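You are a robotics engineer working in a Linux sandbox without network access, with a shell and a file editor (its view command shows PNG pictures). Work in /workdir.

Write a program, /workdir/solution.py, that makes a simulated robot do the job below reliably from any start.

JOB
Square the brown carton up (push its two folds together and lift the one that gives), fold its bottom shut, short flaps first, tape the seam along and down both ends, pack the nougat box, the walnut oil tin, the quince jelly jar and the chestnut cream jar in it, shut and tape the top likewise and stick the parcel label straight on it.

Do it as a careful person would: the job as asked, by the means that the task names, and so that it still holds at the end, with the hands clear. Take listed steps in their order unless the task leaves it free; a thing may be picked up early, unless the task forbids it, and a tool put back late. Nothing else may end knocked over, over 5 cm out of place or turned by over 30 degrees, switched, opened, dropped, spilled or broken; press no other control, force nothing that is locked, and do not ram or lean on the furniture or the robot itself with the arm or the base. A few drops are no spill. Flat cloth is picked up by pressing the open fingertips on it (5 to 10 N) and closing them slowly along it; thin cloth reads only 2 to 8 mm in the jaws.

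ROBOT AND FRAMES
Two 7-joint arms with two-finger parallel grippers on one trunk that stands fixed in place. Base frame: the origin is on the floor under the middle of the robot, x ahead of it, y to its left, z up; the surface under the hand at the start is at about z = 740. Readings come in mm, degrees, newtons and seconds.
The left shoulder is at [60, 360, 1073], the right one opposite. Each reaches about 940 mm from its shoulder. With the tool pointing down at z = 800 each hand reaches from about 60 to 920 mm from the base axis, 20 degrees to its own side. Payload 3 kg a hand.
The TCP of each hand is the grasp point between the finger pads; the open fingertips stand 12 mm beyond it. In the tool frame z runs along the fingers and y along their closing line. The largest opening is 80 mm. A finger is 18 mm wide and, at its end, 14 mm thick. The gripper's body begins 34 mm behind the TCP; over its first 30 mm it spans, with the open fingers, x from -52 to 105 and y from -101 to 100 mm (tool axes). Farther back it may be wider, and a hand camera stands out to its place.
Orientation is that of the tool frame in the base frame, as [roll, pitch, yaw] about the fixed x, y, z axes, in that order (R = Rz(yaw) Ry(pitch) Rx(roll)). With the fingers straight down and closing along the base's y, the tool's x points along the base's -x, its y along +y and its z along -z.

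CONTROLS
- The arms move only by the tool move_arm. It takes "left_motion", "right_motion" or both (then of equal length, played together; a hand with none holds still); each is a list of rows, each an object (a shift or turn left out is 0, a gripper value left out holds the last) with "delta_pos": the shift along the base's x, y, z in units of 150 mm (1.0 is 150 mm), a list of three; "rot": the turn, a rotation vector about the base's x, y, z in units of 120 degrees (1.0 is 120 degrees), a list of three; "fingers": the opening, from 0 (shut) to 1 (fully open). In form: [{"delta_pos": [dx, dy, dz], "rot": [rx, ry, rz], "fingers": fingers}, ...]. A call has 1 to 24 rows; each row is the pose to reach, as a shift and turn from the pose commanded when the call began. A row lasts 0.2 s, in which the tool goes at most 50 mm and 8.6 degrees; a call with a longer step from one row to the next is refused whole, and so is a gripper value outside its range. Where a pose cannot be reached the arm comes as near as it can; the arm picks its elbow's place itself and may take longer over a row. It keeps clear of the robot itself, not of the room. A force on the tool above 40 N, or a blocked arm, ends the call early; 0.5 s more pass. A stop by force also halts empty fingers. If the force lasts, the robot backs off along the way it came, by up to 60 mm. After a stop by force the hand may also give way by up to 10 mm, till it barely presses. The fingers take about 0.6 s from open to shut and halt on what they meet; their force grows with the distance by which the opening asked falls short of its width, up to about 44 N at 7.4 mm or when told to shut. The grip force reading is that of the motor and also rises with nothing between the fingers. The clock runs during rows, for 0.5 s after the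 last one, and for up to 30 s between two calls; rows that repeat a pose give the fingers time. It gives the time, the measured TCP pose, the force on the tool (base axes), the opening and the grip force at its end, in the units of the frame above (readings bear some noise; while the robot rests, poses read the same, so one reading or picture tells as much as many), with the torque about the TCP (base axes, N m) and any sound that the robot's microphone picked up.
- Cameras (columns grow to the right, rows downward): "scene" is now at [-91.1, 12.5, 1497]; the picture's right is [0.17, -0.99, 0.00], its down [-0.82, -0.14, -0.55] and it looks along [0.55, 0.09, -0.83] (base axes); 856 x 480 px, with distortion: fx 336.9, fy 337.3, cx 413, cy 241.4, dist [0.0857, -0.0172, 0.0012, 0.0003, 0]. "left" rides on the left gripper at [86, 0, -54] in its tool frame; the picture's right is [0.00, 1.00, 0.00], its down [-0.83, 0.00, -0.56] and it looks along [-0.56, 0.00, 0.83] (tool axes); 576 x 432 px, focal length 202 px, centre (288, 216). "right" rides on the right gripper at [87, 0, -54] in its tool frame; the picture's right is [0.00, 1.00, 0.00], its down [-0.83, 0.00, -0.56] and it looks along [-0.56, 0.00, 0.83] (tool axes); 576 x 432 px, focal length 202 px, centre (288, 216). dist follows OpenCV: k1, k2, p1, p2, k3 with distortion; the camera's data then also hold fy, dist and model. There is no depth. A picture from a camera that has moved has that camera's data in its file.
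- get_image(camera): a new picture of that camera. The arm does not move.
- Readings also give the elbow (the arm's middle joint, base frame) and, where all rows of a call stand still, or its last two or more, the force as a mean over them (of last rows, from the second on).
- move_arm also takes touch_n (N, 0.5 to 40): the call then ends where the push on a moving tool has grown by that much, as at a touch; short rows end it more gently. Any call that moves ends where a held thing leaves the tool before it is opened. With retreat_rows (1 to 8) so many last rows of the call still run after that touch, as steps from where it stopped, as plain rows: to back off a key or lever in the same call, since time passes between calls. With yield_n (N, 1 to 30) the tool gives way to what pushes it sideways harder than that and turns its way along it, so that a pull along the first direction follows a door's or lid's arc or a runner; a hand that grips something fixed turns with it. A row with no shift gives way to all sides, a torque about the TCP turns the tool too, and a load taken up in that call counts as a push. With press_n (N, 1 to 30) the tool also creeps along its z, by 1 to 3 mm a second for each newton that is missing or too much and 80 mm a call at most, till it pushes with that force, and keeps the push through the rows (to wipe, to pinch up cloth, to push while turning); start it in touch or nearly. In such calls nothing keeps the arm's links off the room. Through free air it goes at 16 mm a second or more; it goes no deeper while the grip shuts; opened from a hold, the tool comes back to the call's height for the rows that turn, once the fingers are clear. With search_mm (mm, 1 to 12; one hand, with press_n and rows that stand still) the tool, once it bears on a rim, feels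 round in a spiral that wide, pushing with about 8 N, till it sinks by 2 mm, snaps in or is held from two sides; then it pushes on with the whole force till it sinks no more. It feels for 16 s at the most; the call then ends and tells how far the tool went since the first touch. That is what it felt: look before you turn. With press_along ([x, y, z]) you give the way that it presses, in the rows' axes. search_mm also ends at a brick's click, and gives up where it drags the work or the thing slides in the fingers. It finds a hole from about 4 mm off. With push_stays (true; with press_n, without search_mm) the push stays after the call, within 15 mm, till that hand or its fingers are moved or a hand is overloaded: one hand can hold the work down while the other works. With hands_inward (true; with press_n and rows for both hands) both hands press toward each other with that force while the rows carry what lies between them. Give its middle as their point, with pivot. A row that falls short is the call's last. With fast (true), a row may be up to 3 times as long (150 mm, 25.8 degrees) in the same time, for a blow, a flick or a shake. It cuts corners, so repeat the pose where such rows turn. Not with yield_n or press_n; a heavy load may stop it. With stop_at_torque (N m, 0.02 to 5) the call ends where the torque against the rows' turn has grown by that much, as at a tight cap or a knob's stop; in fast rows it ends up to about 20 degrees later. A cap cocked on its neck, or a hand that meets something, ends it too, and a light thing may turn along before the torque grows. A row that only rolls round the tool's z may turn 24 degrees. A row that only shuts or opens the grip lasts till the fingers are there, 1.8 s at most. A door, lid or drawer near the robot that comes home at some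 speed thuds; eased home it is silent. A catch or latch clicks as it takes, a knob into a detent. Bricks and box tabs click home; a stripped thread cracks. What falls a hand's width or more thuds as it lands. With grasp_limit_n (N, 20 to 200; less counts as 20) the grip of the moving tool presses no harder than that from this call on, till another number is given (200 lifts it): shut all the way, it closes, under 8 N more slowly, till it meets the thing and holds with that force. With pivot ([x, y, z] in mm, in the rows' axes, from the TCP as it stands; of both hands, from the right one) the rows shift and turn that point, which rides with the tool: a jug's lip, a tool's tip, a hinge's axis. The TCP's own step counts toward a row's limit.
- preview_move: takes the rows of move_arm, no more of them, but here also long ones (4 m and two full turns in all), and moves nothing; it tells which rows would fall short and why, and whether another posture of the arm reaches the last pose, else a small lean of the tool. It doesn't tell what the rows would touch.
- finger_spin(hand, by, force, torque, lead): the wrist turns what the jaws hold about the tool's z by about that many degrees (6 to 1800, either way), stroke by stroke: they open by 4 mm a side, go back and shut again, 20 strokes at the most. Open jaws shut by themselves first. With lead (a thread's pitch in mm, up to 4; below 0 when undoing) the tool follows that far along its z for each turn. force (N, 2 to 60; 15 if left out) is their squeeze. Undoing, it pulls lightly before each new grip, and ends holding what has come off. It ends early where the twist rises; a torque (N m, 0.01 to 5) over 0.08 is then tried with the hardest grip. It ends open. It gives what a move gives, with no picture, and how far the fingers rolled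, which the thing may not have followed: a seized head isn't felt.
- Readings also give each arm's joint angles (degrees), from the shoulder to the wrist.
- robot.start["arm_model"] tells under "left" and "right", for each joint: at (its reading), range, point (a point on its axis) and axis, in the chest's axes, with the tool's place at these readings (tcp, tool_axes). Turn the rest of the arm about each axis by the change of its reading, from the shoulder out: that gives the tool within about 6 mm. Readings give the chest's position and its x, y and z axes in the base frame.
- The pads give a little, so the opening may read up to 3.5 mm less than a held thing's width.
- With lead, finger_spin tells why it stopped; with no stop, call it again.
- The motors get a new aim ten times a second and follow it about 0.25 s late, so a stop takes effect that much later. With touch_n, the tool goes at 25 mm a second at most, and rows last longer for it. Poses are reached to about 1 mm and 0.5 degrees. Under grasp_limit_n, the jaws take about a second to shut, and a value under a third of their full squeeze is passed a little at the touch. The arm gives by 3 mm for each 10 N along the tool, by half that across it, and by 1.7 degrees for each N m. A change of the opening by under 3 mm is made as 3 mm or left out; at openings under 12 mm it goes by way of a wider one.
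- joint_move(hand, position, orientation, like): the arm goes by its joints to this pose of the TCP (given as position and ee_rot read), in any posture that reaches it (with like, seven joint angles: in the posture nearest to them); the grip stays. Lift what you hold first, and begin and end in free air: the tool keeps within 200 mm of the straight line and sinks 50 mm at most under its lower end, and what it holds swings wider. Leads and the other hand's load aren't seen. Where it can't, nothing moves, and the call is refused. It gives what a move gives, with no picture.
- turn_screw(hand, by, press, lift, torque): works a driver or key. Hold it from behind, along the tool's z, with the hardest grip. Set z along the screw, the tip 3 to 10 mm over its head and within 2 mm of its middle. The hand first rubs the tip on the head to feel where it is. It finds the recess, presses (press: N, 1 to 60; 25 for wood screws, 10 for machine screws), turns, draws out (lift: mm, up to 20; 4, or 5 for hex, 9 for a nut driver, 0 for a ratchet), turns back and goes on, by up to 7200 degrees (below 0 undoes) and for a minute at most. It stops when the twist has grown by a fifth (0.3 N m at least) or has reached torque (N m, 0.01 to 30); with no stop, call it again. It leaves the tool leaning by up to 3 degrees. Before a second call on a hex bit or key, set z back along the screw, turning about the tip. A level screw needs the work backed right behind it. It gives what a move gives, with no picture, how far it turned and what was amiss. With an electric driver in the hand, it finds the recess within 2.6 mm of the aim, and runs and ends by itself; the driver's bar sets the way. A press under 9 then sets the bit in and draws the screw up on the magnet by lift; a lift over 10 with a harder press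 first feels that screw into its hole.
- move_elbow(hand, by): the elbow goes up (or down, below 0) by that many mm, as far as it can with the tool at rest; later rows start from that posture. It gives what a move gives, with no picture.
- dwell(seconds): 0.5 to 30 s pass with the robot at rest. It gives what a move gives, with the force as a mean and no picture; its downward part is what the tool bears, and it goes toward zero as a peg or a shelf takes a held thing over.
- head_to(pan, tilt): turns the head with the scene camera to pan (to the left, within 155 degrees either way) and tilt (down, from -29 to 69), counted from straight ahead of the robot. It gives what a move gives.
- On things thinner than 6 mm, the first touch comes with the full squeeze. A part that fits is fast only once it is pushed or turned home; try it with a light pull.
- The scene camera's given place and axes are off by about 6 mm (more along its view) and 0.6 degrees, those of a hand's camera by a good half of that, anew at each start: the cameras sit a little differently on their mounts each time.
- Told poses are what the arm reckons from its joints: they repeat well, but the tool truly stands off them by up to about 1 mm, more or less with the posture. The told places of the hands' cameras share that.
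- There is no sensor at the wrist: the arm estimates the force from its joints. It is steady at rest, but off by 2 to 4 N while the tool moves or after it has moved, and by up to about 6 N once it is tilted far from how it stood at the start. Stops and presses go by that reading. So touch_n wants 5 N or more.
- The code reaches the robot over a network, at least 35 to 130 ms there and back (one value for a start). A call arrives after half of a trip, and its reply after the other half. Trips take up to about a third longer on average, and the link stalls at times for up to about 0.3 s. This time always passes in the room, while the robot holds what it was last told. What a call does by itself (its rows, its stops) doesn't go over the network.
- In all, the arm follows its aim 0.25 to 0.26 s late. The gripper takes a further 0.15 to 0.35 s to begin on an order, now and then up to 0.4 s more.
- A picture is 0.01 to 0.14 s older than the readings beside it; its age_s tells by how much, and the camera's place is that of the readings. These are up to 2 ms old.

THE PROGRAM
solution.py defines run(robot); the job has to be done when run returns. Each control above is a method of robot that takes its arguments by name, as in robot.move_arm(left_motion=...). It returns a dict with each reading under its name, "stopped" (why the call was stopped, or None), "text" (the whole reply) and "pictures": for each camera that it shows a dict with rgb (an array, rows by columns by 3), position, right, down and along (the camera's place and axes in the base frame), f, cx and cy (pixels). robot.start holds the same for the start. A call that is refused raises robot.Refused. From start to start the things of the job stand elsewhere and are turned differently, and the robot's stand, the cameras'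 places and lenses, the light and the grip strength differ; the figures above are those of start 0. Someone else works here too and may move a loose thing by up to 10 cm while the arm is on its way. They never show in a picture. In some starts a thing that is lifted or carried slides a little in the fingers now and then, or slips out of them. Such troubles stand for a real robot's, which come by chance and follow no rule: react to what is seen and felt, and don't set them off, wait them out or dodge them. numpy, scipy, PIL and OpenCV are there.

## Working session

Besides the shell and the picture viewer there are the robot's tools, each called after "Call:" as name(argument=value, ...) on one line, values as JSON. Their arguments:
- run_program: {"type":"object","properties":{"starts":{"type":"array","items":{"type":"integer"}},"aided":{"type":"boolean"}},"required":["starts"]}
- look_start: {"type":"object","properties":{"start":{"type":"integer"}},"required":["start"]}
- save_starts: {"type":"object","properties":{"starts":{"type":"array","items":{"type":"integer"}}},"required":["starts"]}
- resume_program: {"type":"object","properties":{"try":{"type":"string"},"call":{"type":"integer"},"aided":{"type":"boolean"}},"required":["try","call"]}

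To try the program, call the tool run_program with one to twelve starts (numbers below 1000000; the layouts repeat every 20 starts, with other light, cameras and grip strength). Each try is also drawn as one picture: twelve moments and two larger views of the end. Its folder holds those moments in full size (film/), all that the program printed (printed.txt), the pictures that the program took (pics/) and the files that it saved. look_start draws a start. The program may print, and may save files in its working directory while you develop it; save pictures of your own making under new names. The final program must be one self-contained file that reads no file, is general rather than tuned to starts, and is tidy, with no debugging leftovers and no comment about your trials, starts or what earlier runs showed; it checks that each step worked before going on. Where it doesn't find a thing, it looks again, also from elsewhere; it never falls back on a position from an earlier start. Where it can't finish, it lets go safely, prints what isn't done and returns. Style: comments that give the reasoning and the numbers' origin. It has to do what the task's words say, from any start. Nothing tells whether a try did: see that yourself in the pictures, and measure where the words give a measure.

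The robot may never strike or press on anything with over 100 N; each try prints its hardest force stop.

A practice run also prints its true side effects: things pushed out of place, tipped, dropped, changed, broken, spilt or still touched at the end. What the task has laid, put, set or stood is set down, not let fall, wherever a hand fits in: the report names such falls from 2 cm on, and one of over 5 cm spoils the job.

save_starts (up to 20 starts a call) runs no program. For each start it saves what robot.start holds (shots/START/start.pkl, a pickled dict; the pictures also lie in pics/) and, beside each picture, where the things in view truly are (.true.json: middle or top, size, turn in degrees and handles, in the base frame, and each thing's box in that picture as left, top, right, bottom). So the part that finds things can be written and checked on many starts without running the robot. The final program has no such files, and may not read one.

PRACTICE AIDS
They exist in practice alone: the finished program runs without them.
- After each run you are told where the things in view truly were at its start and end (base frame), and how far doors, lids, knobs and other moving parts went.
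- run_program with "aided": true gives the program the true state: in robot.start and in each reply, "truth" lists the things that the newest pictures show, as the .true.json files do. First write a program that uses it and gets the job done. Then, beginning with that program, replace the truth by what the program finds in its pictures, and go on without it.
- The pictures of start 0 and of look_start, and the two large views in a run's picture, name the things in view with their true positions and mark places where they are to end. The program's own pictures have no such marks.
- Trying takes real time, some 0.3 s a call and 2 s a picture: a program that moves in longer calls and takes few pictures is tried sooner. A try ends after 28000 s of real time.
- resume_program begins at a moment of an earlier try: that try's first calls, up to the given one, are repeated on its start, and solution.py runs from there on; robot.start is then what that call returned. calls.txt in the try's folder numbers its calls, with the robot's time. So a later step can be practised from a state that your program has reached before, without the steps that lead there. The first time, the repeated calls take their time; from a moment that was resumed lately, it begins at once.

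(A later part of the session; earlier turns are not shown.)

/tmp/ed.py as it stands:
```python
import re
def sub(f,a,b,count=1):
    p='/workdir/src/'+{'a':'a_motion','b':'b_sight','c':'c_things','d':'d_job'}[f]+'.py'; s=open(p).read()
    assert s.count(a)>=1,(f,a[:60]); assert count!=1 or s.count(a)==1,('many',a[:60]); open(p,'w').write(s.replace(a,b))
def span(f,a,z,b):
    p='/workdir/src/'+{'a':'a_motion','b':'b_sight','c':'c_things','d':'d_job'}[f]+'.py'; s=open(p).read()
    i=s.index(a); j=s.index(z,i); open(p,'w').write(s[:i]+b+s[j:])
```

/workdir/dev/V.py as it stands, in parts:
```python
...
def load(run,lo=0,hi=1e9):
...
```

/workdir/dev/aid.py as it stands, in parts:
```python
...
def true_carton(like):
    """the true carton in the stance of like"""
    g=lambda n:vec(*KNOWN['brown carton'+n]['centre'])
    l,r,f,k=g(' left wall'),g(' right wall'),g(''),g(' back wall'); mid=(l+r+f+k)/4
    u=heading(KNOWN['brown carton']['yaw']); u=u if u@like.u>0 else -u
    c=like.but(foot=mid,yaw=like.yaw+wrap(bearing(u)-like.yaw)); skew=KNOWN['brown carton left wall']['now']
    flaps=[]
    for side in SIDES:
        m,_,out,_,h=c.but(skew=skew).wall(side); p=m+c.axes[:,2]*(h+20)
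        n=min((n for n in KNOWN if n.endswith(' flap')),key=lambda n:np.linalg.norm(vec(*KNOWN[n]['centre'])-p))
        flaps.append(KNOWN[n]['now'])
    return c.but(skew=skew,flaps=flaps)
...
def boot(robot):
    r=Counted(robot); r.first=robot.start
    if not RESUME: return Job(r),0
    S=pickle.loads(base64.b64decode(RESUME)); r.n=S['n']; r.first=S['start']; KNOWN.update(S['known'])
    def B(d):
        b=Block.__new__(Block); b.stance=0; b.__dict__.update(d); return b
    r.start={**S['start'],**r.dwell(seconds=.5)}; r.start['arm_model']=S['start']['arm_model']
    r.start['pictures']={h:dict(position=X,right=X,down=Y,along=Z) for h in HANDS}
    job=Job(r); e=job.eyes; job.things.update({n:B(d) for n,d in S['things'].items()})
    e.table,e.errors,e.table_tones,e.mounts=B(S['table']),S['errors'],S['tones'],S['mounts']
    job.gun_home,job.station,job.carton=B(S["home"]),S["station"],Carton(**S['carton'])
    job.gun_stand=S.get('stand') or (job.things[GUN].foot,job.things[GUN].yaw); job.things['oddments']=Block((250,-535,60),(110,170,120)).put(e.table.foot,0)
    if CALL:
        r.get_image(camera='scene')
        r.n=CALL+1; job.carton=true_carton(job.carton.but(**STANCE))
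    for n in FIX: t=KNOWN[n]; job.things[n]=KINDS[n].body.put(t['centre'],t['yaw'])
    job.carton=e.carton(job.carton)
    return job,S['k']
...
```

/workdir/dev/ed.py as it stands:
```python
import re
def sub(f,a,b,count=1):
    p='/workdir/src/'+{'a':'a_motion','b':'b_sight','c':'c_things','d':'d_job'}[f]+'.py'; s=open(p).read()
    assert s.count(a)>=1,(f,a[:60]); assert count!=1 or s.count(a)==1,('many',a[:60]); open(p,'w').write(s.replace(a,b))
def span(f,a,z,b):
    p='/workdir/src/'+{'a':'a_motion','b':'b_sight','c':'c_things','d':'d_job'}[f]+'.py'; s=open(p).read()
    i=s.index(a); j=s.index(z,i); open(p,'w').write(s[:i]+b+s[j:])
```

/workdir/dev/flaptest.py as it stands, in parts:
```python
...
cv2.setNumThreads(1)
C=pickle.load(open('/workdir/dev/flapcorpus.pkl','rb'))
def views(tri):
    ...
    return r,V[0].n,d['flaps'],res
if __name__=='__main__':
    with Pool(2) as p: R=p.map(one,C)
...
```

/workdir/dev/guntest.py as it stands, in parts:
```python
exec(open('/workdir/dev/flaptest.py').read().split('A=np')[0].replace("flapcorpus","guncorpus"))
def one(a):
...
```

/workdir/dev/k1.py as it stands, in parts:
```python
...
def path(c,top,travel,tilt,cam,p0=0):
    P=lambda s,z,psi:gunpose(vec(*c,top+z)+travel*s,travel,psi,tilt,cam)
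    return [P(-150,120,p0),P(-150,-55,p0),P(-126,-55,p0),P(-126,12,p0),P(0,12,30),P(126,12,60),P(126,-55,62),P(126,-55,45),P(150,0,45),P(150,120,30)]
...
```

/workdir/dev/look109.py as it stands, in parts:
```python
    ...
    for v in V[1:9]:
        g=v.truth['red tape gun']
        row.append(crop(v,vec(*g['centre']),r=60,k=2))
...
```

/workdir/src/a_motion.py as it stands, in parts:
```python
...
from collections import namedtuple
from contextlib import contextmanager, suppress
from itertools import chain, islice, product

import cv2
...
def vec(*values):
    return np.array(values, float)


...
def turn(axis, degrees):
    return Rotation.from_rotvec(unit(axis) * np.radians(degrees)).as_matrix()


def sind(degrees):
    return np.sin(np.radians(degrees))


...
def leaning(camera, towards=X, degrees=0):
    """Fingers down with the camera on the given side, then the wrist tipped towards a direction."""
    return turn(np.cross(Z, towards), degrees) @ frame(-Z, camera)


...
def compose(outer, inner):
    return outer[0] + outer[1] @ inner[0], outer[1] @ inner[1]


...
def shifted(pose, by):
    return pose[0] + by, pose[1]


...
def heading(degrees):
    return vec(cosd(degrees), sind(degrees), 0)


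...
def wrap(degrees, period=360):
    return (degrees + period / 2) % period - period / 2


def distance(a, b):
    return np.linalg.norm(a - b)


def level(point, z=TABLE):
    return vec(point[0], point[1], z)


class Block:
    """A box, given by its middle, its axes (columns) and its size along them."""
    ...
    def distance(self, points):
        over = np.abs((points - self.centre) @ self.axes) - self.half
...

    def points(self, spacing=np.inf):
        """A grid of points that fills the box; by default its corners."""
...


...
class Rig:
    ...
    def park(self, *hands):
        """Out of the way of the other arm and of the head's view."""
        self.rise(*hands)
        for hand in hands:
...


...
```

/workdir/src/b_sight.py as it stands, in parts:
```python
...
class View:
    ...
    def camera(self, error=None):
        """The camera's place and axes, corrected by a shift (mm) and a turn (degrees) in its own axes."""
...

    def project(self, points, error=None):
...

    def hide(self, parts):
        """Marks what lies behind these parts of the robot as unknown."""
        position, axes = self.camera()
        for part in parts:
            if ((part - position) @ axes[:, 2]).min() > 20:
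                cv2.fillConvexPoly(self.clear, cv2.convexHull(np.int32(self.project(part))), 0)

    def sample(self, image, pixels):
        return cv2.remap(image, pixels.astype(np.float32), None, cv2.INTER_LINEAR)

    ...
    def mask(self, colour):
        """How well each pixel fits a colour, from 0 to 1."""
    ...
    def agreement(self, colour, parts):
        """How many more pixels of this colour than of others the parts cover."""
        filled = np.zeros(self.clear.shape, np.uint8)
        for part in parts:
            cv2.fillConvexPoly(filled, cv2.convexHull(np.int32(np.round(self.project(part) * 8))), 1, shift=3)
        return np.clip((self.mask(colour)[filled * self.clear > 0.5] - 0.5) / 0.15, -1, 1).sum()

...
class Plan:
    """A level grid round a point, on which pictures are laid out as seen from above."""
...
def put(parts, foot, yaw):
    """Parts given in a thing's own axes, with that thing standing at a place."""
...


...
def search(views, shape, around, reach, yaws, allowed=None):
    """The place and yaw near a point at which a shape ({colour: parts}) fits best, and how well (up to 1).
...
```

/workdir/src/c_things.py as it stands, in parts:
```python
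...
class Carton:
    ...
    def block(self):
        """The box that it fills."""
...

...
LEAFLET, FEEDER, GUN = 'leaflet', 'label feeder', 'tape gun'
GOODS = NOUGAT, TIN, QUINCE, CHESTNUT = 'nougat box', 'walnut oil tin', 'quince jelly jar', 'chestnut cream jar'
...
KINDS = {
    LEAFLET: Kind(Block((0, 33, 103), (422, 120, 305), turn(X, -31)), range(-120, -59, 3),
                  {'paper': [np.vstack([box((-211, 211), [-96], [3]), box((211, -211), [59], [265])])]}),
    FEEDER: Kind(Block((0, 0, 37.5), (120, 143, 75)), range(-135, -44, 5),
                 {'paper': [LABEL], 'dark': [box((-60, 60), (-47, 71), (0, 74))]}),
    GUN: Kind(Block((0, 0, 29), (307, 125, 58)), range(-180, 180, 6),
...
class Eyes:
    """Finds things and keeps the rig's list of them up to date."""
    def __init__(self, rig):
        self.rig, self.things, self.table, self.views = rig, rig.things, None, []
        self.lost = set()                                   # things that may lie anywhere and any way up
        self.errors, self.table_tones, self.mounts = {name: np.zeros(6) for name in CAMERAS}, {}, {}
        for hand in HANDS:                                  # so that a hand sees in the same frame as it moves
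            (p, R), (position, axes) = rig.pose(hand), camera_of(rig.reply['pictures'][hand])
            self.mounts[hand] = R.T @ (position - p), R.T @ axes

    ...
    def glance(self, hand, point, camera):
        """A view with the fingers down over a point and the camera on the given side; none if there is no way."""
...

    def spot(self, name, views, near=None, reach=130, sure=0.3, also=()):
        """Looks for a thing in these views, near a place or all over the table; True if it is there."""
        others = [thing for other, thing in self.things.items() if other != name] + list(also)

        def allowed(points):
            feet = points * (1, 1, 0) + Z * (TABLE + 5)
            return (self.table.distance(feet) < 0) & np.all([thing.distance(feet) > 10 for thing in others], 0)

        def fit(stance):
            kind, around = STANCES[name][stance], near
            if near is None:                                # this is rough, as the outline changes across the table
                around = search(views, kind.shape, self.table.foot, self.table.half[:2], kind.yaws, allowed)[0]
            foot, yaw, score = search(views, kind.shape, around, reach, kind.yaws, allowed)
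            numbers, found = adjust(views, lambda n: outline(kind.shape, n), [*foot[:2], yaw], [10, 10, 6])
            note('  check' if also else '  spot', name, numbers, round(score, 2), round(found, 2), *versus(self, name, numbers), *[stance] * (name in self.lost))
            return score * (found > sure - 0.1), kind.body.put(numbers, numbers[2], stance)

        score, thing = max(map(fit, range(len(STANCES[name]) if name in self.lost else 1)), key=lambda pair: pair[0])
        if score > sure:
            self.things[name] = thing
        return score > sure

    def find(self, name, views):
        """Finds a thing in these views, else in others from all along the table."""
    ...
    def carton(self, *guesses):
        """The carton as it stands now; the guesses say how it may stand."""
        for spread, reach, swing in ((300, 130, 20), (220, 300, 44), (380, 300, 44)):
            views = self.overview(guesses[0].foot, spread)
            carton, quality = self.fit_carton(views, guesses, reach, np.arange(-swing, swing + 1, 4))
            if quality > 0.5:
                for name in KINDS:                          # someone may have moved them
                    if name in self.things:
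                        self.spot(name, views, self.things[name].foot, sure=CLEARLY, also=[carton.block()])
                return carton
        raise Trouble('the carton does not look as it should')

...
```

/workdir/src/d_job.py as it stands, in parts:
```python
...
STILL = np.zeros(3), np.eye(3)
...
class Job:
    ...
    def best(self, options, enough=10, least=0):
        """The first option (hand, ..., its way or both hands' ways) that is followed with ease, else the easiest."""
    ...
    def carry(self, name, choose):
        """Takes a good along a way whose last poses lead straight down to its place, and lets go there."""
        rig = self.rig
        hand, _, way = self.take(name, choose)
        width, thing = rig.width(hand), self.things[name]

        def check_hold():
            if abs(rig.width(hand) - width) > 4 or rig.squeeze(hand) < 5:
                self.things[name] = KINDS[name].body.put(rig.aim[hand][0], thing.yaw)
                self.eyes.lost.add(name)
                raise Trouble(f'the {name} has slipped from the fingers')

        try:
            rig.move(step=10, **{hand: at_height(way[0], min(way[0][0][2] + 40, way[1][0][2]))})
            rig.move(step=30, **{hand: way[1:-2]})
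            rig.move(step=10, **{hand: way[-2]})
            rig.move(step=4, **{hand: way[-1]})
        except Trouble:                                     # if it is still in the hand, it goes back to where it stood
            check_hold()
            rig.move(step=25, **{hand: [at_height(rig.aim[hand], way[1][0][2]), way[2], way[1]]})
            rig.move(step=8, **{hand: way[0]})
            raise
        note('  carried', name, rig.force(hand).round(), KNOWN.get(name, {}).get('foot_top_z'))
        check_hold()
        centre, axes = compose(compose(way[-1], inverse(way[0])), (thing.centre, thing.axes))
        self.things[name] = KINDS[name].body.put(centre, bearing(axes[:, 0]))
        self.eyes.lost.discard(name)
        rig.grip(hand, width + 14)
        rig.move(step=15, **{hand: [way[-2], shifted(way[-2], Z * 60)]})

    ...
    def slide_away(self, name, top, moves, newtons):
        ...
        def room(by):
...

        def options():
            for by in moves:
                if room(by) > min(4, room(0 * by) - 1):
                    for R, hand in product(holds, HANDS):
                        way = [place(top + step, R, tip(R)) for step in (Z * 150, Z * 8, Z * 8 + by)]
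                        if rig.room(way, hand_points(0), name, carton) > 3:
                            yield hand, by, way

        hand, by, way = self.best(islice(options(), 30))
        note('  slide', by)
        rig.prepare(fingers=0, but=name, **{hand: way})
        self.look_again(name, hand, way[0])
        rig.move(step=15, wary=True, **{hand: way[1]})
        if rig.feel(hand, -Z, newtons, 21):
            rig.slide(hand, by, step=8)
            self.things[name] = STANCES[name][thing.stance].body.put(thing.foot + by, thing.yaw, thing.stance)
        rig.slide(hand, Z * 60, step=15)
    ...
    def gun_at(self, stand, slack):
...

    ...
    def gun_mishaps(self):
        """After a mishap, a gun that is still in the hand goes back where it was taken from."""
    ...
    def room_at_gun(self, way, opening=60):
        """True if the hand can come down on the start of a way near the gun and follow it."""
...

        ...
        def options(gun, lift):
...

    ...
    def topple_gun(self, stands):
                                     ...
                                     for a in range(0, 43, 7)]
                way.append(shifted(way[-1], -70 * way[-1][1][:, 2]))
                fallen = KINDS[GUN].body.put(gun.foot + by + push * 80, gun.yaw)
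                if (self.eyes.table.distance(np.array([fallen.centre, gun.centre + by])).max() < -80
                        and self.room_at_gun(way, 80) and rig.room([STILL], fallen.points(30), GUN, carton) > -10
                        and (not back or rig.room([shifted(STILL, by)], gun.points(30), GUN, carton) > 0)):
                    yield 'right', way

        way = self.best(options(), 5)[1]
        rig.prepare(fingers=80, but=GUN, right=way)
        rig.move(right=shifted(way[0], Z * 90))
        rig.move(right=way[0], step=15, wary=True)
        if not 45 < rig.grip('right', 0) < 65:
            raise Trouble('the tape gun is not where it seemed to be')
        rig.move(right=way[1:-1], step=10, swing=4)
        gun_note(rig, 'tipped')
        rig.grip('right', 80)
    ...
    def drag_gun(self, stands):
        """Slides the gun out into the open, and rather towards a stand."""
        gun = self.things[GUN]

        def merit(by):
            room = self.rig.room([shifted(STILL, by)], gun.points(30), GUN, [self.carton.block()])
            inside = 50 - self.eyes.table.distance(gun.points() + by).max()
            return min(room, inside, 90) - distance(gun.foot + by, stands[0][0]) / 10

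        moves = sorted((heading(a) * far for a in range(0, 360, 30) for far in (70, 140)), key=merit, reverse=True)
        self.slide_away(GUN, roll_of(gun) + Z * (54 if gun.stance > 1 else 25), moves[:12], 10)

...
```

```bash
cd /workdir; sed -n 690,815p src/d_job.py; sed -n 880,975p src/d_job.py
```

```text
                R = leaning(out * camera, out, 10)
                return place(carton.top - Z * 32 + moved + out * (half + gap), R, tip(R, 0, -out))

            return ([at(0, 20, Z * 80), at(0, 20, 0), at(0, -1.5, 0)] + [at(s, -1.5, before) for s in np.linspace(0, 1, 7)]
                    + [at(1, gap, before + after + Z * up) for gap, up in ((-1.5, 0), (14, 0), (14, 80))])

        # Once the top is shut, the right hand's camera may also stand in over it.
        options = [{'left': stroke(normal, 1), 'right': stroke(normal + 180, camera)}
                   for camera in ((-1, 1) if carton.shut_above else (1,))]
        ways, = self.best((ways,) for ways in options if rig.room(ways['right'], hand_points(80)) > 3)
        rig.prepare(fingers=80, **ways)
        for first, last, step in ((0, 1, 45), (1, 2, 12), (2, 3, 4), (3, 4, 10), (4, 7, 10), (7, 10, 10), (10, 11, 10), (11, 13, 20)):
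            rig.move(step=step, swing=4, **{hand: poses[first:last] for hand, poses in ways.items()})
            tr(rig, 'shift %d' % last)

    @staticmethod
    def roller_at(carton, grip, out, up, tilt=35):
        """The hand that holds the roller so far right of the seam's middle and above it, the gun tilted back."""
        axes = turn(carton.v, tilt) @ np.column_stack([-Z, carton.u, -carton.v])
        return compose(place(carton.top + carton.u * out + Z * up, axes, ROLLER), grip)

    def taping_ways(self, carton, stand):
        """Ways from a grip on the gun to the carton's end, as low as things allow, and on along the strip."""
        pick, load = on_gun(stand, WORK_GRIP), load_points(KINDS[GUN].body, WORK_GRIP)
        strip = [self.roller_at(carton, WORK_GRIP, *spot) for spot in (
            (190, 0), (150, -TAB), (126, -TAB), (126, 12), (110, 12, 15), (-25, 12, 15), (-5, 112, 25), (180, 70), (190, 0))]
        for lift in (40, 120, 250) * int(self.rig.room(strip, load, GUN) > 0):
            for lead in swings(shifted(pick, Z * lift), strip[0]):
                if self.rig.room(lead, load, GUN, [carton.block(), TABLE_TOP]) > 5:
                    yield 'right', 60, [pick] + lead + strip[1:] + lead[1::-1] + [pick]

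    def tape(self):
        """Two strips that overlap in the middle; each runs up an end wall and along the seam."""
        # The right arm, so near its own shoulder, needs the seam turned a little to the left.
        also = [self.gun_home] if self.carton.shut_below else []
        x = self.carton.foot[0]
        foot = self.free_place(vec(x, np.interp(x, [380, 460], [-100, -170])), CIRCLE, FOOTING * 0.9, also=also)
        foot = self.carton.foot if foot is None else foot
        self.rig.park('left')
        _, yaw, self.gun_stand, _ = self.best(
            ('right', yaw, stand, way) for stand in chain([self.gun_stand], self.gun_stands()) for yaw in (-60, -50, -70, -40)
            for _, _, way in self.taping_ways(self.carton.but(foot=(x, foot[1]), yaw=yaw), stand))
        note('tape at', foot, yaw, self.gun_stand)
        if not self.gun_at(self.gun_stand, 50):
            self.move_gun([self.gun_stand])

        def go_on(carton):
            eyes, top, u, v = self.eyes, carton.top, carton.u, carton.v
            if strips and not eyes.taped(eyes.views, top - u * 45, top - u * 105, v):
                return self.shift(carton, foot, yaw - 180)
            if abs(carton.yaw - yaw) > 6:
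                return self.shift(carton, foot, yaw)
            self.lay_strip(carton)
            if GUN in eyes.lost:                            # it may lie where the hand goes next
                self.move_gun([self.gun_stand])
            edge = top + u * (HALF_LONG + CARD)
            near, far = eyes.glance('right', edge + u * 60 + Z * 95, u), eyes.overview(carton.foot)
            beside = near + [view for view in far if view.name == 'right']            # only these see the end wall
            if eyes.taped(near + far, top, edge - u * 8, v) and eyes.taped(beside, edge - Z * 8, edge - Z * 42, v):
                strips.append(carton)
                self.carton = carton.but(shut_above=True)

        strips = []
        self.achieve('tape the seam', lambda c: len(strips) == 2, go_on, tries=11)

    def hold_shut(self, carton):
        """The open left hand presses both long flaps down at the left end, one after the other."""
        rig, u, v = self.rig, carton.u, carton.v
        R, spot = leaning(u, -u, 25), carton.top - u * 80
        rolled = turn(u, 14) @ R
        way = [place(spot + v * (78 - 76 * sind(a) + CARD * cosd(a)) + Z * (76 * cosd(a) + up), rolled,
                     (-9, 40 * np.sign(rolled[:, 1] @ v), 12)) for a, up in ((28, 21), (28, -16), (46, -12))]
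        way += [place(spot + Z * 25, R, EDGE), place(spot, R, EDGE)]
        rig.prepare(fingers=80, left=way)
        rig.move(left=way[0])
        rig.move(left=way[1:], step=5, swing=3)
        rig.slide('left', -Z * 7, step=2)                   # the arm gives: this is about 12 N
        tr(rig, 'hold')

    def lay_strip(self, carton):
        rig, u = self.rig, carton.u
        if GUN in self.eyes.lost:
            raise Cramped('the tape gun is not at hand')
        self.expected = [carton.but(shut_above=True)]
        rig.park('right')
        self.hold_shut(carton)

        def look():
            """The gun may slide or swing in the fingers; it is steered by where it is now."""
            nonlocal grip
            grip = slipped(grip, self.eyes.gun_in_hand(grip) - lying)
            self.pick = compose(compose(way[0], inverse(WORK_GRIP)), grip)
            gun_truth(rig, grip)

        def at(*spot):
            return self.roller_at(carton, grip, *spot)

        with self.gun_mishaps():
            way = self.take(GUN, lambda gun: self.best(self.taping_ways(carton, (gun.foot, gun.yaw))))[2]
            grip, lying = WORK_GRIP, self.eyes.gun_in_hand(WORK_GRIP)
            rig.move(right=way[1], step=8)
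            rig.move(right=way[2:4], step=20, swing=6)
            look()
            if grip[1][:, 2] @ WORK_GRIP[1][:, 2] < cosd(12):
                raise Trouble('the tape gun has swung too far in the fingers')
            # Tape is laid wherever the roller presses with 4 N or more, so both faces are found by touch.
            rig.move(right=at(150, -TAB), step=20)
            rig.move(right=at(132, -TAB), step=5)
            wall = 132 - (rig.feel('right', -u, 5, 17) or 13) - 1
            note('  wall', wall)
            rig.move(right=at(wall, -4), step=4)
            rig.move(right=[at(132, -2), at(130, 20), at(108, 20, 15)], step=6)
            look()
            rig.move(right=at(108, 20, 15), step=6)
            top = 20 - (rig.feel('right', -Z, 6, 17) or 13)
            note('  top', top)
            rig.move(right=at(-25, top, 15), step=5)
            rig.move(right=at(-5, 112, 25), step=15)        # the tape parts as the gun is lifted
            look()
            rig.move(right=way[-5:-1], step=20, swing=6)
            self.set_gun_down(self.pick)
            self.pick = None
            rig.slide('left', Z * 25, step=8)
            rig.rise('left')

    # --------------------------------------------------------------------------------------------- turning over
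                    way = [place(carton.on_flap(side, a, 64, 0) + end * 50 + Z * 2, R, tip(R, 0, out - Z))
                           for a in np.linspace(angle + 16, outward, 12)]
                else:                                       # the fingers' back pushes on its free edge
                    way = [place(carton.on_flap(side, a) + end * 50 - Z * 14, R, tip(R, 0, -out - Z))
                           for a in np.linspace(angle, 8, 8)]
                    way.insert(0, shifted(way[0], out * 14))
                ways.append([at_height(way[0], 955)] + way)                      # just over the flaps
            hinge, R = carton.middle - end * 111.7 + Z * 47, leaning(-carton.v, -carton.v, lean)
            tilt = turn(np.cross(end, Z), 15 + 4 * self.attempt)          # outward, to keep the wrists apart
            hold = [(hinge + Z * 66, R), (hinge + tilt @ Z * 66, tilt @ R)]
            whole = [shifted(ways[0][0], end * 170)] * 2 + sum(ways, [])
            return hand, hold, ways, {hand: whole, HANDS[hand == 'left']: hold + hold[1:] * (len(whole) - 2)}

        def bend(carton):
            rig = self.rig
            rig.park(*HANDS)
            plans = [plan(carton, wrong(carton)[:count], hand, lean) for count in range(len(wrong(carton)), 0, -1)
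                     for hand, lean in (('right', 20), ('left', 0), ('right', 0), ('left', -15))]
            hand, hold, ways, both = self.best((p for p in plans if rig.room(p[-1][p[0]], hand_points(0)) > 3), 9)
            holder, aside = HANDS[hand == 'left'], both[hand][0]
            bent = np.isin(SIDES, wrong(carton)[:len(ways)])
            self.expected = [carton.but(flaps=np.where(bent, outward / 2 + 1, carton.flaps))]
            rig.prepare(fingers=0, **both)
            rig.grip(holder, 30)
            rig.move(**{holder: shifted(hold[0], Z * 40)})
            rig.move(step=10, **{holder: hold[0]})
            rig.grip(holder, 0)
            down = Z * (rig.feel(holder, -Z, 13, 12, stride=2) or 12)     # pressed down, the carton stays in place
            rig.move(swing=3, **{holder: shifted(hold[1], -down)})
            rig.move(**{hand: aside})
            for way in ways:
                rig.move(**{hand: way[0]})
                rig.move(step=15, **{hand: way[1]})
                rig.move(step=8, **{hand: way[2:]})
                tr(rig, 'bent')
                rig.move(step=15, **{hand: way[-2::-1]})
            rig.move(**{hand: aside})
            rig.move(step=2, swing=3, **{holder: [shifted(hold[0], -down), hold[0]]})
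            rig.grip(holder, 30)

        self.achieve('bend the long flaps', lambda c: not wrong(c), bend, tries=5)

    def pack(self):
        self.set_long_flaps(-90, -35, outward=-95)          # spread, so that the hand's body gets down to the rim
        for name in GOODS:
            self.achieve(f'pack the {name}', lambda c: name not in self.things, lambda c: self.stow(c, name), tries=9)
        self.set_long_flaps(-32, 1, outward=-30)            # long flaps that lean in would jam the short ones

    def stowing_ways(self, name, thing):
        """Ways (hand, opening, poses) from a grip on a good to its place; it enters nearer the carton's middle."""
        carton, packing = self.carton, PACKING[name]
        axes = turn(Z, carton.yaw)
        camera = axes @ packing.camera
        for far_round, hand, (opening, grip) in product((0, 1), HANDS, self.grips(name, thing, packing, camera)[:6]):
            end = (carton.foot + axes @ packing.slot + camera * packing.offset + Z * (grip[0][2] - TABLE),
                   leaning(camera, -camera, packing.lean))
            entry = shifted(end, -axes @ unit(level(packing.slot, 0)) * (2 if name == TIN else 7))
            way = swings(at_height(grip, 1000), at_height(entry, 1000))[far_round]
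            if self.rig.room(way, hand_points(opening)) > 10:
                yield hand, opening, [grip] + way + [shifted(entry, Z * 110), shifted(entry, Z * 20), end]

    def fell_in(self, carton, name):
        """True if a good has slipped from the fingers over the carton, and does not lie anywhere round it."""
        walls, eyes = carton.but(shut_above=True).block(), self.eyes
        return (name in eyes.lost and walls.distance(self.things[name].foot) < 40
                and not eyes.spot(name, eyes.views, carton.foot, 300, CLEARLY, [walls]))

    def stow(self, carton, name):
        """Packs a good; if it is hemmed in, toppled or too far off for that, it is first stood in a better place."""
        if not self.fell_in(carton, name):
            for good in GOODS[GOODS.index(name):]:
                self.eyes.find(good, self.eyes.views)
            self.rig.park(*HANDS)
            try:
                self.carry(name, lambda thing: self.best(self.stowing_ways(name, thing), least=4 * (self.attempt < 2)))
            except Cramped:
                return self.set_aside(name, carton.foot - carton.u * 280, carton.block().points(25))
        del self.things[name]
        good_truth(self.rig, carton, name)

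    # ------------------------------------------------------------------------------------------------ labelling

    def label(self):
        rig, eyes = self.rig, self.eyes

        def labelled(carton):
            shape = {'paper': [box((-45, 45), (-30, 30), carton.top[2] - TABLE + vec(0, 0.5))]}
            foot, yaw, score = search(eyes.views, shape, carton.foot, 90, carton.yaw + np.arange(-30, 31, 3))
            note('  label', turn(Z, -carton.yaw) @ (foot - carton.foot), yaw - carton.yaw, round(score, 2))
            return score > 0.4

        def go_on(carton):
            feeder = self.things[FEEDER]
            drawn = bool(pinch) and search(eyes.views, {'paper': [LABEL]}, feeder.foot, 10, [feeder.yaw])[2] < 0.4
            rig.park('right')
            if not drawn:                                   # else it still clings to the finger
```

```bash
cd /workdir; cp -r src /workdir/dev/src_1440; python3 - <<'EOF'
exec(open('/workdir/dev/ed.py').read())
sub('a','''from contextlib import contextmanager, suppress
''','''from contextlib import contextmanager, suppress
from copy import copy
''')
span('b','    def hide(self, parts):','    def sample(self','''    def covered(self, part):
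        """The pixels that a convex part covers, as far as it lies before the camera."""
        (position, axes), filled = self.camera(), np.zeros(self.clear.shape, np.uint8)
        part = part[(part - position) @ axes[:, 2] > 20]
        if len(part):
            cv2.fillConvexPoly(filled, cv2.convexHull(np.int32(np.round(self.project(part) * 8))), 1, shift=3)
        return filled

    def hide(self, parts):
        """Marks what lies behind these parts of the robot as unknown."""
        position, axes = self.camera()
        for part in parts:
            if ((part - position) @ axes[:, 2]).min() > 20:
                self.clear *= 1 - self.covered(part)

''')
span('b','        filled = np.zeros(self.clear.shape, np.uint8)\n        for part in parts:\n            cv2.fillConvexPoly(filled, cv2.convexHull(np.int32(np.round(self.project(part) * 8))), 1, shift=3)\n        return np.clip','        return np.clip((self.mask(colour)[filled','''        filled = np.max([self.covered(part) for part in parts], 0)
''')
sub('c','''        self.lost = set()                                   # things that may lie anywhere and any way up
''','''        self.lost = set()                                   # things that may lie anywhere and any way up
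        self.screen = np.zeros((0, 3))                      # the carton's bulk, behind which they may hide
''')
sub('c','''    def spot(self, name, views, near=None''','''    def narrowed(self, view, name):
        """The view without what hides a lost thing or looks like it: the carton, the goods, and the floor."""
        view, colour = copy(view), next(iter(KINDS[name].shape))
        view.clear = view.clear * view.covered(Plan(self.table.foot, self.table.half[:2] - 10, 10).points.reshape(-1, 3))
        view.clear *= 1 - view.covered(self.screen) * (view.mask('card') > view.mask(colour) + 0.3)
        view.hide([self.things[good].points() for good in GOODS if good in self.things and name == GUN])
        return view

    def spot(self, name, views, near=None''')
sub('c','''        others = [thing for other, thing in self.things.items() if other != name] + list(also)

        def allowed''','''        others = [thing for other, thing in self.things.items() if other != name] + list(also)
        views = [self.narrowed(view, name) for view in views] if name in self.lost else views

        def allowed''')
sub('c','''            if quality > 0.5:
                for name in KINDS: ''','''            if quality > 0.5:
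                self.screen = carton.block().points(50)
                for name in KINDS: ''')
EOF
dev/rs >/dev/null
cat > dev/lostcorpus.py <<'EOF'
"""every place where a lost gun was looked for: the pair (right, scene) from the parked hand, or an overview"""
exec(open('/workdir/dev/V.py').read())
out=[]
for d in sorted(glob.glob('/workdir/runs/*_start*')):
    r=os.path.basename(d)
    if int(r[:3])<96 or not os.path.exists(d+'/views.pkl'): continue
    f=open(d+'/views.pkl','rb'); recs=[]
    while True:
        try: recs.append(pickle.load(f))
        except EOFError: break
    pics=sorted(glob.glob(d+'/pics/*.png'),key=lambda p:int(os.path.basename(p).split('_')[0]))
    m=re.search(r'table \[\s*(\S+)\s+(\S+)',open(d+'/log.txt').read())
    if len(pics)<len(recs) or not m: continue
    pairs=list(zip(recs[::-1],pics[::-1]))[::-1]; seen=[]; cnt=0
    for i,(rec,p) in enumerate(pairs[:-1]):
        if rec['name']!='right' or 'right' not in p or pairs[i+1][0]['name']!='scene' or pairs[i+1][0]['n']!=rec['n']+2 or rec['n']<150: continue
        if i and pairs[i-1][0]['name']=='left' and pairs[i-1][0]['n']==rec['n']-2: continue
        T=pickle.loads(pairs[i+1][0]['truth']); g=T.get('red tape gun')
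        if not g or not 750<g['centre'][2]<805: continue
        key=np.r_[g['centre'],g['yaw']]
        if any(np.abs(key-k).max()<25 for k in seen): continue
        if g['tilt']<30 and g['centre'][0]<520 and cnt: continue
        seen.append(key); cnt+=g['tilt']<30 and g['centre'][0]<520
        out.append((r,[(dict(a,truth=None),b) for a,b in pairs[i:i+2]],T,(float(m[1]),float(m[2]))))
pickle.dump(out,open('/workdir/dev/lostcorpus.pkl','wb')); print(len(out))
EOF
python3 dev/lostcorpus.py
cat > dev/losttest.py <<'EOF'
exec(open('/workdir/dev/flaptest.py').read().split('A=np')[0].replace("flapcorpus","lostcorpus"))
note=lambda *a:LINES.append(a)
LINES=[]
def one(a):
    r,grp,T,tab=a; V=views(grp); g=T['red tape gun']; KNOWN.update(T); LINES.clear()
    e=Eyes.__new__(Eyes); e.things={}; e.lost={GUN}; e.table=Block((0,0,0),(720,1400,2000)).put(vec(*tab,0),0)
    e.things['oddments']=Block((250,-535,60),(110,170,120)).put(vec(*tab,0),0)
    for n in GOODS+(LEAFLET,FEEDER):
        t=T.get(n) or T.get({'leaflet':'carton leaflet'}.get(n,n))
        if t and t['foot_top_z'][0]<742 and n!=LEAFLET: e.things[n]=KINDS[n].body.put(t['centre'],t['yaw'])
    P=[vec(*t['centre']) for n,t in T.items() if n.startswith('brown carton') and n.endswith('wall') or n=='brown carton']
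    top=max(t['foot_top_z'][1] for n,t in T.items() if n.startswith('brown carton'))-740
    e.screen=Block(Z*top/2,(227,157,top)).put(np.mean(P,0),T['brown carton']['yaw']).points(50)
    if 'old' in sys.argv: e.narrowed=lambda v,n:v
    t0=time.time(); ok=e.spot(GUN,V,sure=.3); sc=[l[3]*(l[4]>.2) for l in LINES]
    s=1 if g['tilt']>160 else 0 if g['tilt']<30 else 2 if g['centre'][2]>787 else 3
    got=e.things.get(GUN)
    return r,V[0].n,s,got and got.stance,got and round(distance(got.foot,level(g['centre']))),got and round(wrap(got.yaw-g['yaw'])),max(sc),g['centre'],round(time.time()-t0)
if __name__=='__main__':
    with Pool(2) as p: R=p.map(one,C)
    for r in R:
        if r[2]!=r[3] or r[4]>12 or abs(r[5])>10 or r[6]<.42: print(*r)
    print(len(R),'near',sum(r[3] is not None and r[4]<90 for r in R),'good',sum(r[2]==r[3] and r[4]<15 for r in R),'clear',sum(r[6]>.42 for r in R),[sum(r[2]==s for r in R) for s in range(4)])
EOF
time python3 dev/losttest.py old | tail -1; python3 dev/losttest.py
```

```text
142multiprocessing.pool.RemoteTraceback: 
"""
Traceback (most recent call last):
  File "/workdir/dev/losttest.py", line 12, in one
    top=max(t['foot_top_z'][1] for n,t in T.items() if n.startswith('brown carton'))-740
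        ~~~^^^^^^^^^^^^^^^^^^^^^^^^^^^^^^^^^^^^^^^^^^^^^^^^^^^^^^^^^^^^^^^^^^^^^^^^^
  File "/workdir/dev/losttest.py", line 12, in <genexpr>
    top=max(t['foot_top_z'][1] for n,t in T.items() if n.startswith('brown carton'))-740
            ~^^^^^^^^^^^^^^
KeyError: 'foot_top_z'
"""

The above exception was the direct cause of the following exception:

Traceback (most recent call last):
  File "/workdir/dev/losttest.py", line 20, in <module>
    with Pool(2) as p: R=p.map(one,C)
                         ~~~~~^^^^^^^
KeyError: 'foot_top_z'

real	0m0.851s
user	0m1.161s
sys	0m0.182s
multiprocessing.pool.RemoteTraceback: 
"""
Traceback (most recent call last):
  File "/workdir/dev/losttest.py", line 12, in one
    top=max(t['foot_top_z'][1] for n,t in T.items() if n.startswith('brown carton'))-740
        ~~~^^^^^^^^^^^^^^^^^^^^^^^^^^^^^^^^^^^^^^^^^^^^^^^^^^^^^^^^^^^^^^^^^^^^^^^^^
  File "/workdir/dev/losttest.py", line 12, in <genexpr>
    top=max(t['foot_top_z'][1] for n,t in T.items() if n.startswith('brown carton'))-740
            ~^^^^^^^^^^^^^^
KeyError: 'foot_top_z'
"""

The above exception was the direct cause of the following exception:

Traceback (most recent call last):
  File "/workdir/dev/losttest.py", line 20, in <module>
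    with Pool(2) as p: R=p.map(one,C)
                         ~~~~~^^^^^^^
KeyError: 'foot_top_z'
```

```bash
cd /workdir; sed -i "s/top=max(t\['foot_top_z'\]\[1\] for n,t in T.items() if n.startswith('brown carton'))-740/top=max(t['centre'][2]+38 for n,t in T.items() if n.startswith('brown carton'))-740/; s/if t and t\['foot_top_z'\]\[0\]<742 and/if t and t.get('foot_top_z',[0])[0]<742 and/" dev/losttest.py;  time python3 dev/losttest.py old 2>&1 | tail -1; python3 dev/losttest.py 2>&1 | tail -60
```

```text
KeyError: 'centre'
multiprocessing.pool.RemoteTraceback: 
"""
Traceback (most recent call last):
  File "/workdir/dev/losttest.py", line 12, in one
    top=max(t['centre'][2]+38 for n,t in T.items() if n.startswith('brown carton'))-740
        ~~~^^^^^^^^^^^^^^^^^^^^^^^^^^^^^^^^^^^^^^^^^^^^^^^^^^^^^^^^^^^^^^^^^^^^^^^^
  File "/workdir/dev/losttest.py", line 12, in <genexpr>
    top=max(t['centre'][2]+38 for n,t in T.items() if n.startswith('brown carton'))-740
            ~^^^^^^^^^^
KeyError: 'centre'
"""

The above exception was the direct cause of the following exception:

Traceback (most recent call last):
  File "/workdir/dev/losttest.py", line 20, in <module>
    with Pool(2) as p: R=p.map(one,C)
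                         ~~~~~^^^^^^^
KeyError: 'centre'
real	0m0.798s
user	0m1.176s
sys	0m0.104s
```

```bash
cd /workdir; sed -i "s/    P=\[vec/    T={n:t for n,t in T.items() if 'centre' in t}\n    P=[vec/" dev/losttest.py;  time python3 dev/losttest.py old 2>&1 | tail -1; python3 dev/losttest.py 2>&1 | tail -60
```

```text
142 near 131 good 128 clear 130 [74, 31, 37, 0]
101_start36 1339 2 3 1 3 0.64 [558.0, -506.0, 789.0] 4
101_start38 1253 0 0 43 -71 0.76 [487.0, -790.0, 769.0] 4
101_start47 1144 0 0 40 -65 0.73 [557.0, -744.0, 769.0] 4
107_start72 483 1 1 9 13 0.55 [396.0, -789.0, 767.0] 4
107_start73 386 0 1 60 -77 0.72 [496.0, -701.0, 769.0] 4
107_start73 476 1 1 14 4 0.54 [612.0, -689.0, 767.0] 4
107_start74 1091 2 1 186 -158 0.45 [657.0, -652.0, 789.0] 4
107_start75 158 0 0 126 -157 0.69 [591.0, -615.0, 769.0] 4
107_start77 1122 0 0 38 -62 0.78 [449.0, -708.0, 769.0] 4
107_start78 499 0 None None None 0.0 [383.0, -813.0, 769.0] 4
107_start79 543 0 None None None 0.0 [523.0, -745.0, 770.0] 4
109_start72 290 2 2 19 -4 0.63 [678.0, -710.0, 789.0] 4
109_start75 515 2 2 14 -1 0.56 [662.0, -596.0, 789.0] 4
109_start85 371 2 3 1 1 0.65 [621.0, -655.0, 789.0] 4
109_start87 201 1 1 14 3 0.52 [711.0, -624.0, 767.0] 4
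109_start87 286 1 0 129 -35 0.52 [687.0, -744.0, 781.0] 4
109_start87 377 2 0 107 -25 0.43 [698.0, -675.0, 799.0] 4
109_start88 254 2 2 19 0 0.47 [715.0, -526.0, 789.0] 4
109_start90 276 2 2 53 -8 0.4 [681.0, -719.0, 799.0] 4
142 near 136 good 127 clear 139 [74, 31, 37, 0]
real	4m32.136s
user	8m52.786s
sys	0m1.289s
```

```bash
cd /workdir; python3 - <<'EOF'
exec(open('/workdir/dev/ed.py').read())
span('c','    def narrowed(self, view, name):','    def spot(self, name','''    def narrowed(self, view, name):
        """For a lost thing: the floor and the goods, which may look like it, are painted over, and the carton is a gap."""
        keep = view.covered(Plan(self.table.foot, self.table.half[:2], 10).points.reshape(-1, 3))
        for good in set(GOODS) & set(self.things) - {name}:
            keep *= 1 - view.covered(self.things[good].points())
        card = view.covered(self.screen) * (view.mask('card') > view.mask(next(iter(KINDS[name].shape))) + 0.3)
        view = copy(view)
        view.tones, view.clear, view.masks = view.tones * keep[..., None], view.clear * (1 - card), {}
        return view

''')
sub('c',"for view in views] if name in self.lost else views","for view in views] if name in self.lost and near is None else views")
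EOF
dev/rs >/dev/null; python3 dev/losttest.py 2>&1 | tail -40
```

```text
101_start36 1339 2 3 1 3 0.64 [558.0, -506.0, 789.0] 4
107_start72 483 1 None None None 0.24 [396.0, -789.0, 767.0] 4
107_start73 386 0 1 62 -82 0.72 [496.0, -701.0, 769.0] 4
107_start73 476 1 1 14 4 0.54 [612.0, -689.0, 767.0] 4
107_start75 158 0 0 126 -157 0.69 [591.0, -615.0, 769.0] 4
107_start78 499 0 None None None 0.17 [383.0, -813.0, 769.0] 4
107_start79 543 0 None None None 0.13 [523.0, -745.0, 770.0] 4
109_start72 290 2 2 18 -3 0.53 [678.0, -710.0, 789.0] 4
109_start75 515 2 2 14 -1 0.56 [662.0, -596.0, 789.0] 4
109_start85 371 2 3 1 1 0.65 [621.0, -655.0, 789.0] 5
109_start87 201 1 1 14 3 0.52 [711.0, -624.0, 767.0] 4
109_start87 377 2 2 10 -2 0.39 [698.0, -675.0, 799.0] 4
109_start88 254 2 2 19 0 0.47 [715.0, -526.0, 789.0] 4
109_start90 276 2 2 56 -10 0.37 [681.0, -719.0, 799.0] 4
142 near 138 good 132 clear 137 [74, 31, 37, 0]
```

```bash
cd /workdir; python3 - <<'EOF'
exec(open('/workdir/dev/ed.py').read())
sub('d','''            rig.park('left')
            gun = eyes.find(GUN, [eyes.view('right'), eyes.view('scene')])
            for stand in stands:
                if self.gun_at(stand, 25):
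                    eyes.lost.discard(GUN)
                    return stand
            with self.gun_mishaps():
                try:
                    (self.carry_gun, self.turn_gun_over, self.topple_gun)[min(gun.stance, 2)](stands)
''','''            rig.park('left')
            foot = eyes.find(GUN, [eyes.view('right'), eyes.view('scene')]).foot
            for stand in stands:
                if self.gun_at(stand, 25):
                    eyes.lost.discard(GUN)
                    return stand
            with self.gun_mishaps():
                rig.park('left')                            # it may have helped with the search
                if GUN in eyes.lost and (close := eyes.glance('right', level(foot - X * 60, 1020), -X)):
                    eyes.spot(GUN, close, foot)
                try:
                    (self.carry_gun, self.turn_gun_over, self.topple_gun)[min(self.things[GUN].stance, 2)](stands)
''')
span('d','''        def options():
            for push, back, camera in product((-hub, hub)''','''        way = self.best(options(), 5)[1]''','''        def options():
            for push, ahead, back in product((-hub, hub), (0, 70, 140, 210), (0, 70, 130)):   # it may be drawn out first
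                by, edge = -tail * ahead - push * back, level(roll) + push * 27
                fallen = KINDS[GUN].body.put(gun.foot + by + push * 80, gun.yaw)
                if (self.eyes.table.distance(np.array([fallen.centre, roll + by])).max() > -80
                        or rig.room([STILL], np.vstack([fallen.points(30), gun.points(30) + by]), GUN, carton) < -10):
                    continue
                for R in (leaning(tail, tail, 28), leaning(-tail, tail, 28), leaning(tail, tail, 15)):
                    grip = roll - 38 * R[:, 2]
                    way = [(grip, R), (grip + Z * 3, R)] + [
                        compose((edge + by + Z * 3, turn(np.cross(Z, push), a)), (grip - edge, R)) for a in range(0, 43, 7)]
                    way.append(shifted(way[-1], -70 * way[-1][1][:, 2]))
                    if self.room_at_gun(way, 80):
                        yield 'right', way

''')
sub('d','''        moves = sorted((heading(a) * far for a in range(0, 360, 30) for far in (70, 140)), key=merit, reverse=True)
''','''        # On edge, it would roll away under a push along it.
        angles = [a for a in range(0, 360, 30) if gun.stance < 2 or abs(sind(a)) > 0.7]
        moves = sorted((heading(gun.yaw + a) * far for a in angles for far in (70, 140)), key=merit, reverse=True)
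''')
EOF
sed -n 1,200p dev/drybeside.py | head -50; cat dev/dry.py | head -70
```

```text
"""goods dropped beside the open carton: can they be packed? drybeside.py seed count"""
exec(open('/workdir/dev/dry.py').read().split('for n in map(int')[0])
rng=np.random.default_rng(int(sys.argv[1]))
for it in range(int(sys.argv[2])):
    n=int(rng.integers(20)); S.update(L=LAY[n],tape={1:0,-1:0},label=0,drawn=0,things={}); OUT.clear(); d=Dry(n); t=time.time()
    r=Counted(d); r.first=d.start; job=Job(r); S['job']=job; job.survey(); job.choose_station()
    c=job.carton=Carton(job.station,-90+rng.normal(0,3),False,shut_below=True,flaps=(-46,-2,-47,-2))
    k=int(rng.integers(4)); name=GOODS[k]
    for g in GOODS[:k]: del job.things[g]
    while True:
        st=int(k>1 and rng.random()<.4); th=STANCES[name][st].body.put(c.foot-c.u*rng.uniform(120,190)+c.v*rng.uniform(-130,130),rng.uniform(-180,180),st)
        gap=c.but(shut_above=True).block().distance(th.points(10)).min()
        if gap>1 and job.eyes.table.distance(th.foot)<-30 and all(o.distance(th.points(10)).min()>1 for m,o in job.things.items() if m!=name): break
    job.things[name]=th; OUT.clear(); d.hits.clear()
    try: job.achieve('pack',lambda c:name not in job.things,lambda c:job.stow(c,name),tries=5); res='ok'
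    except Trouble as e: res='FAIL'
    sys.stdout.write('%s L%d %s st%d gap %.0f at %s yaw %.0f (%.0fs): %s %s\n'%(res,n,name[:6],st,gap,(turn(Z,-c.yaw)@(th.foot-c.foot))[:2].round(),wrap(th.yaw-c.yaw),time.time()-t,'; '.join(o.strip() for o in dict.fromkeys(OUT) if 'best' not in o)[:150],d.hits or '')); sys.stdout.flush()
"""kinematics-only stand-in for the robot: dry.py starts..."""
import sys,pickle,os,inspect,time
os.makedirs('/tmp/dry/%d'%os.getpid(),exist_ok=True); os.chdir('/tmp/dry/%d'%os.getpid())
exec(open('/workdir/solution.py').read())
LAY=pickle.load(open('/workdir/dev/layouts.pkl','rb')); OUT=[]; S={}
def caller():
    return next((f.function for f in inspect.stack(0) if (f.function in Job.__dict__ or f.function in('bend','go_on')) and f.function not in('take','best','carry','gun_mishaps')),'?')
def note(*a):
    if a[0]=='  plan':
        if len(a)<3 or a[2][0]<3: OUT.append('%s:%s %s'%(caller()+str(next(f.lineno for f in inspect.stack(0) if f.function==caller())),a[1][0],a[2][0] if len(a)>2 else 'NONE'))
    elif a[0]=='  stroke' and os.environ.get('WHY'): OUT.append(str(a[1:]))
    elif a[0]=='  best' and a[2]<5: OUT.append('%s:best%d=%d'%(caller(),a[1],a[2]))
    elif a[0]=='  best' and caller() in('go_on','lay_label','tape','lay_strip'): OUT.append('%s %d:%d'%(caller()[:4],a[1],a[2]))
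    elif a[0] in('  option','station','tape at','  aside','  slide','TROUBLE','GAVE UP','TROUBLE gun') or 'Trace' in str(a[0]) or 'Error' in str(a[0]): OUT.append(' '.join(str(x[:2].round()) if isinstance(x,np.ndarray) else str(x) for x in a[:3]))
print=lambda *a:None
def meet(s):
    S=[]
    for h in HANDS:
        P,ax,tool=(x[0] for x in s.arm[h].forward(s.q[h]))
        S.append(([(P[4]+ax[4]*8+ax[5]*6,122),(P[6]-tool[:,2]*16,69)],[(P[7]+tool@vec(23,k*132,-33),-11) for k in(-1,1)]+[(P[7]+tool@vec(90,0,-38),8)]))
    (W1,H1),(W2,H2)=S
    return min(distance(a[0],b[0])-a[1]-b[1] for A,B in((W1,W2),(W1,H2),(H1,W2)) for a in A for b in B)
class Dry:
    class Refused(Exception): pass
    def __init__(s,n):
        s.start=pickle.load(open(f'/workdir/shots/{n}/start.pkl','rb'))
        s.arm={h:Arm(s.start,h,{}) for h in HANDS}; s.q={h:np.radians([s.start[h+'_joint angles']]) for h in HANDS}
        s.cmd={h:(np.array(s.start[h+'_position']),Rotation.from_euler('xyz',s.start[h+'_ee_rot'],degrees=True).as_matrix()) for h in HANDS}
        s.w={h:80 for h in HANDS}; s.hits={}; s.log=[]; s.swings=0
    def rep(s,text=''):
        r=dict(s.start,text=text,stopped=None)
        for h in HANDS:
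            r[h+'_position']=list(s.cmd[h][0]); r[h+'_ee_rot']=list(Rotation.from_matrix(s.cmd[h][1]).as_euler('xyz',degrees=True)); r[h+'_joint angles']=list(np.degrees(s.q[h][0])); r[h+'_gripper_width']=s.w[h]; r[h+'_grasp_force']=20
        return r
    def move_arm(s,**kw):
        t=''
        first=dict(s.cmd)
        for i in range(24):
            for h,row in [(h,kw[h+'_motion'][i]) for h in HANDS if i<len(kw.get(h+'_motion',[]))]:
                p0,R0=first[h]
                s.cmd[h]=(p0+150*np.array(row.get('delta_pos',[0,0,0])),Rotation.from_rotvec(120*np.array(row.get('rot',[0,0,0.])),degrees=True).as_matrix()@R0)
                s.q[h],miss=s.arm[h].solve(s.q[h],s.cmd[h],4)
                if miss[0]>2: t='%s out of reach in %s %s'%(h,[(f.function,f.lineno) for f in inspect.stack(0)[3:6]],np.degrees(s.q[h][0]).round())
                if os.environ.get('TRACE') and caller() in os.environ['TRACE'].split(','): s.log.append('%s %s %s %s %.0f'%(caller(),h[0],s.cmd[h][0].round(),np.degrees(s.q[h][0]).round(),miss[0]))
                if miss[0]>2 and s.log: sys.stdout.write('\n'.join(s.log[-int(os.environ.get('N',60))::3])+'\n'); os._exit(sys.stdout.flush() or 0)
                g=round(meet(s)); k=caller() if g<25 else 0
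                if 0: s.hits['ARMS '+k]=min(s.hits.get('ARMS '+k,99),g)
                if 'fingers' in row:
                    s.w[h]=80*row['fingers'] or 22*any(f.function=='take' for f in inspect.stack(0))
                if s.cmd[h][0][2]<1100:
                    P=hand_points(s.w[h])@s.cmd[h][1].T+s.cmd[h][0]
                    if os.environ.get('EXT') and 'job' in S and S['job'].station is not None:
                        Q=(P-S['job'].station)[P[:,2]<825]
                        if len(Q): E=S.setdefault('ext',{}).setdefault(caller(),[999,-999,999,-999]); E[:]=min(E[0],Q[:,0].min()),max(E[1],Q[:,0].max()),min(E[2],Q[:,1].min()),max(E[3],Q[:,1].max())
                    for n,b in S['things'].items():
                        d=b.distance(P).min()
                        if d<2 and not(caller() in('stow','move_good','carry_gun','set_gun_down','lay_strip','draw_label','lay_label') and b.distance(s.cmd[h][0][None])[0]<80):
                            k=caller()+'/'+n[:4]; s.hits[k]=min(s.hits.get(k,9),round(d))
        return s.rep(t)
    def joint_move(s,hand,position,orientation,like):
        if s.w[hand]==22: OUT.append('loaded swing in '+caller())
        s.cmd[hand]=(np.array(position),Rotation.from_euler('xyz',orientation,degrees=True).as_matrix()); s.q[hand]=np.radians([like]); return s.rep()
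    def __getattr__(s,k): return lambda **kw:s.rep()
def survey(e):
    L=S['L']; e.table=Block((0,0,0),(720,1400,2000)).put(L['table'],0); S['things']=e.things
    L.setdefault(LEAFLET,(L['table']+X*140,-90))
    for n in KINDS: e.things[n]=KINDS[n].body.put(*L[n])
    e.things['oddments']=Block((250,-535,60),(110,170,120)).put(L['table'],0); e.rig.park(*HANDS); return Carton(*L['flat'],lying=True,skew=2)
def carton(e,*g):
    e.overview(g[0].foot); return g[0]
```

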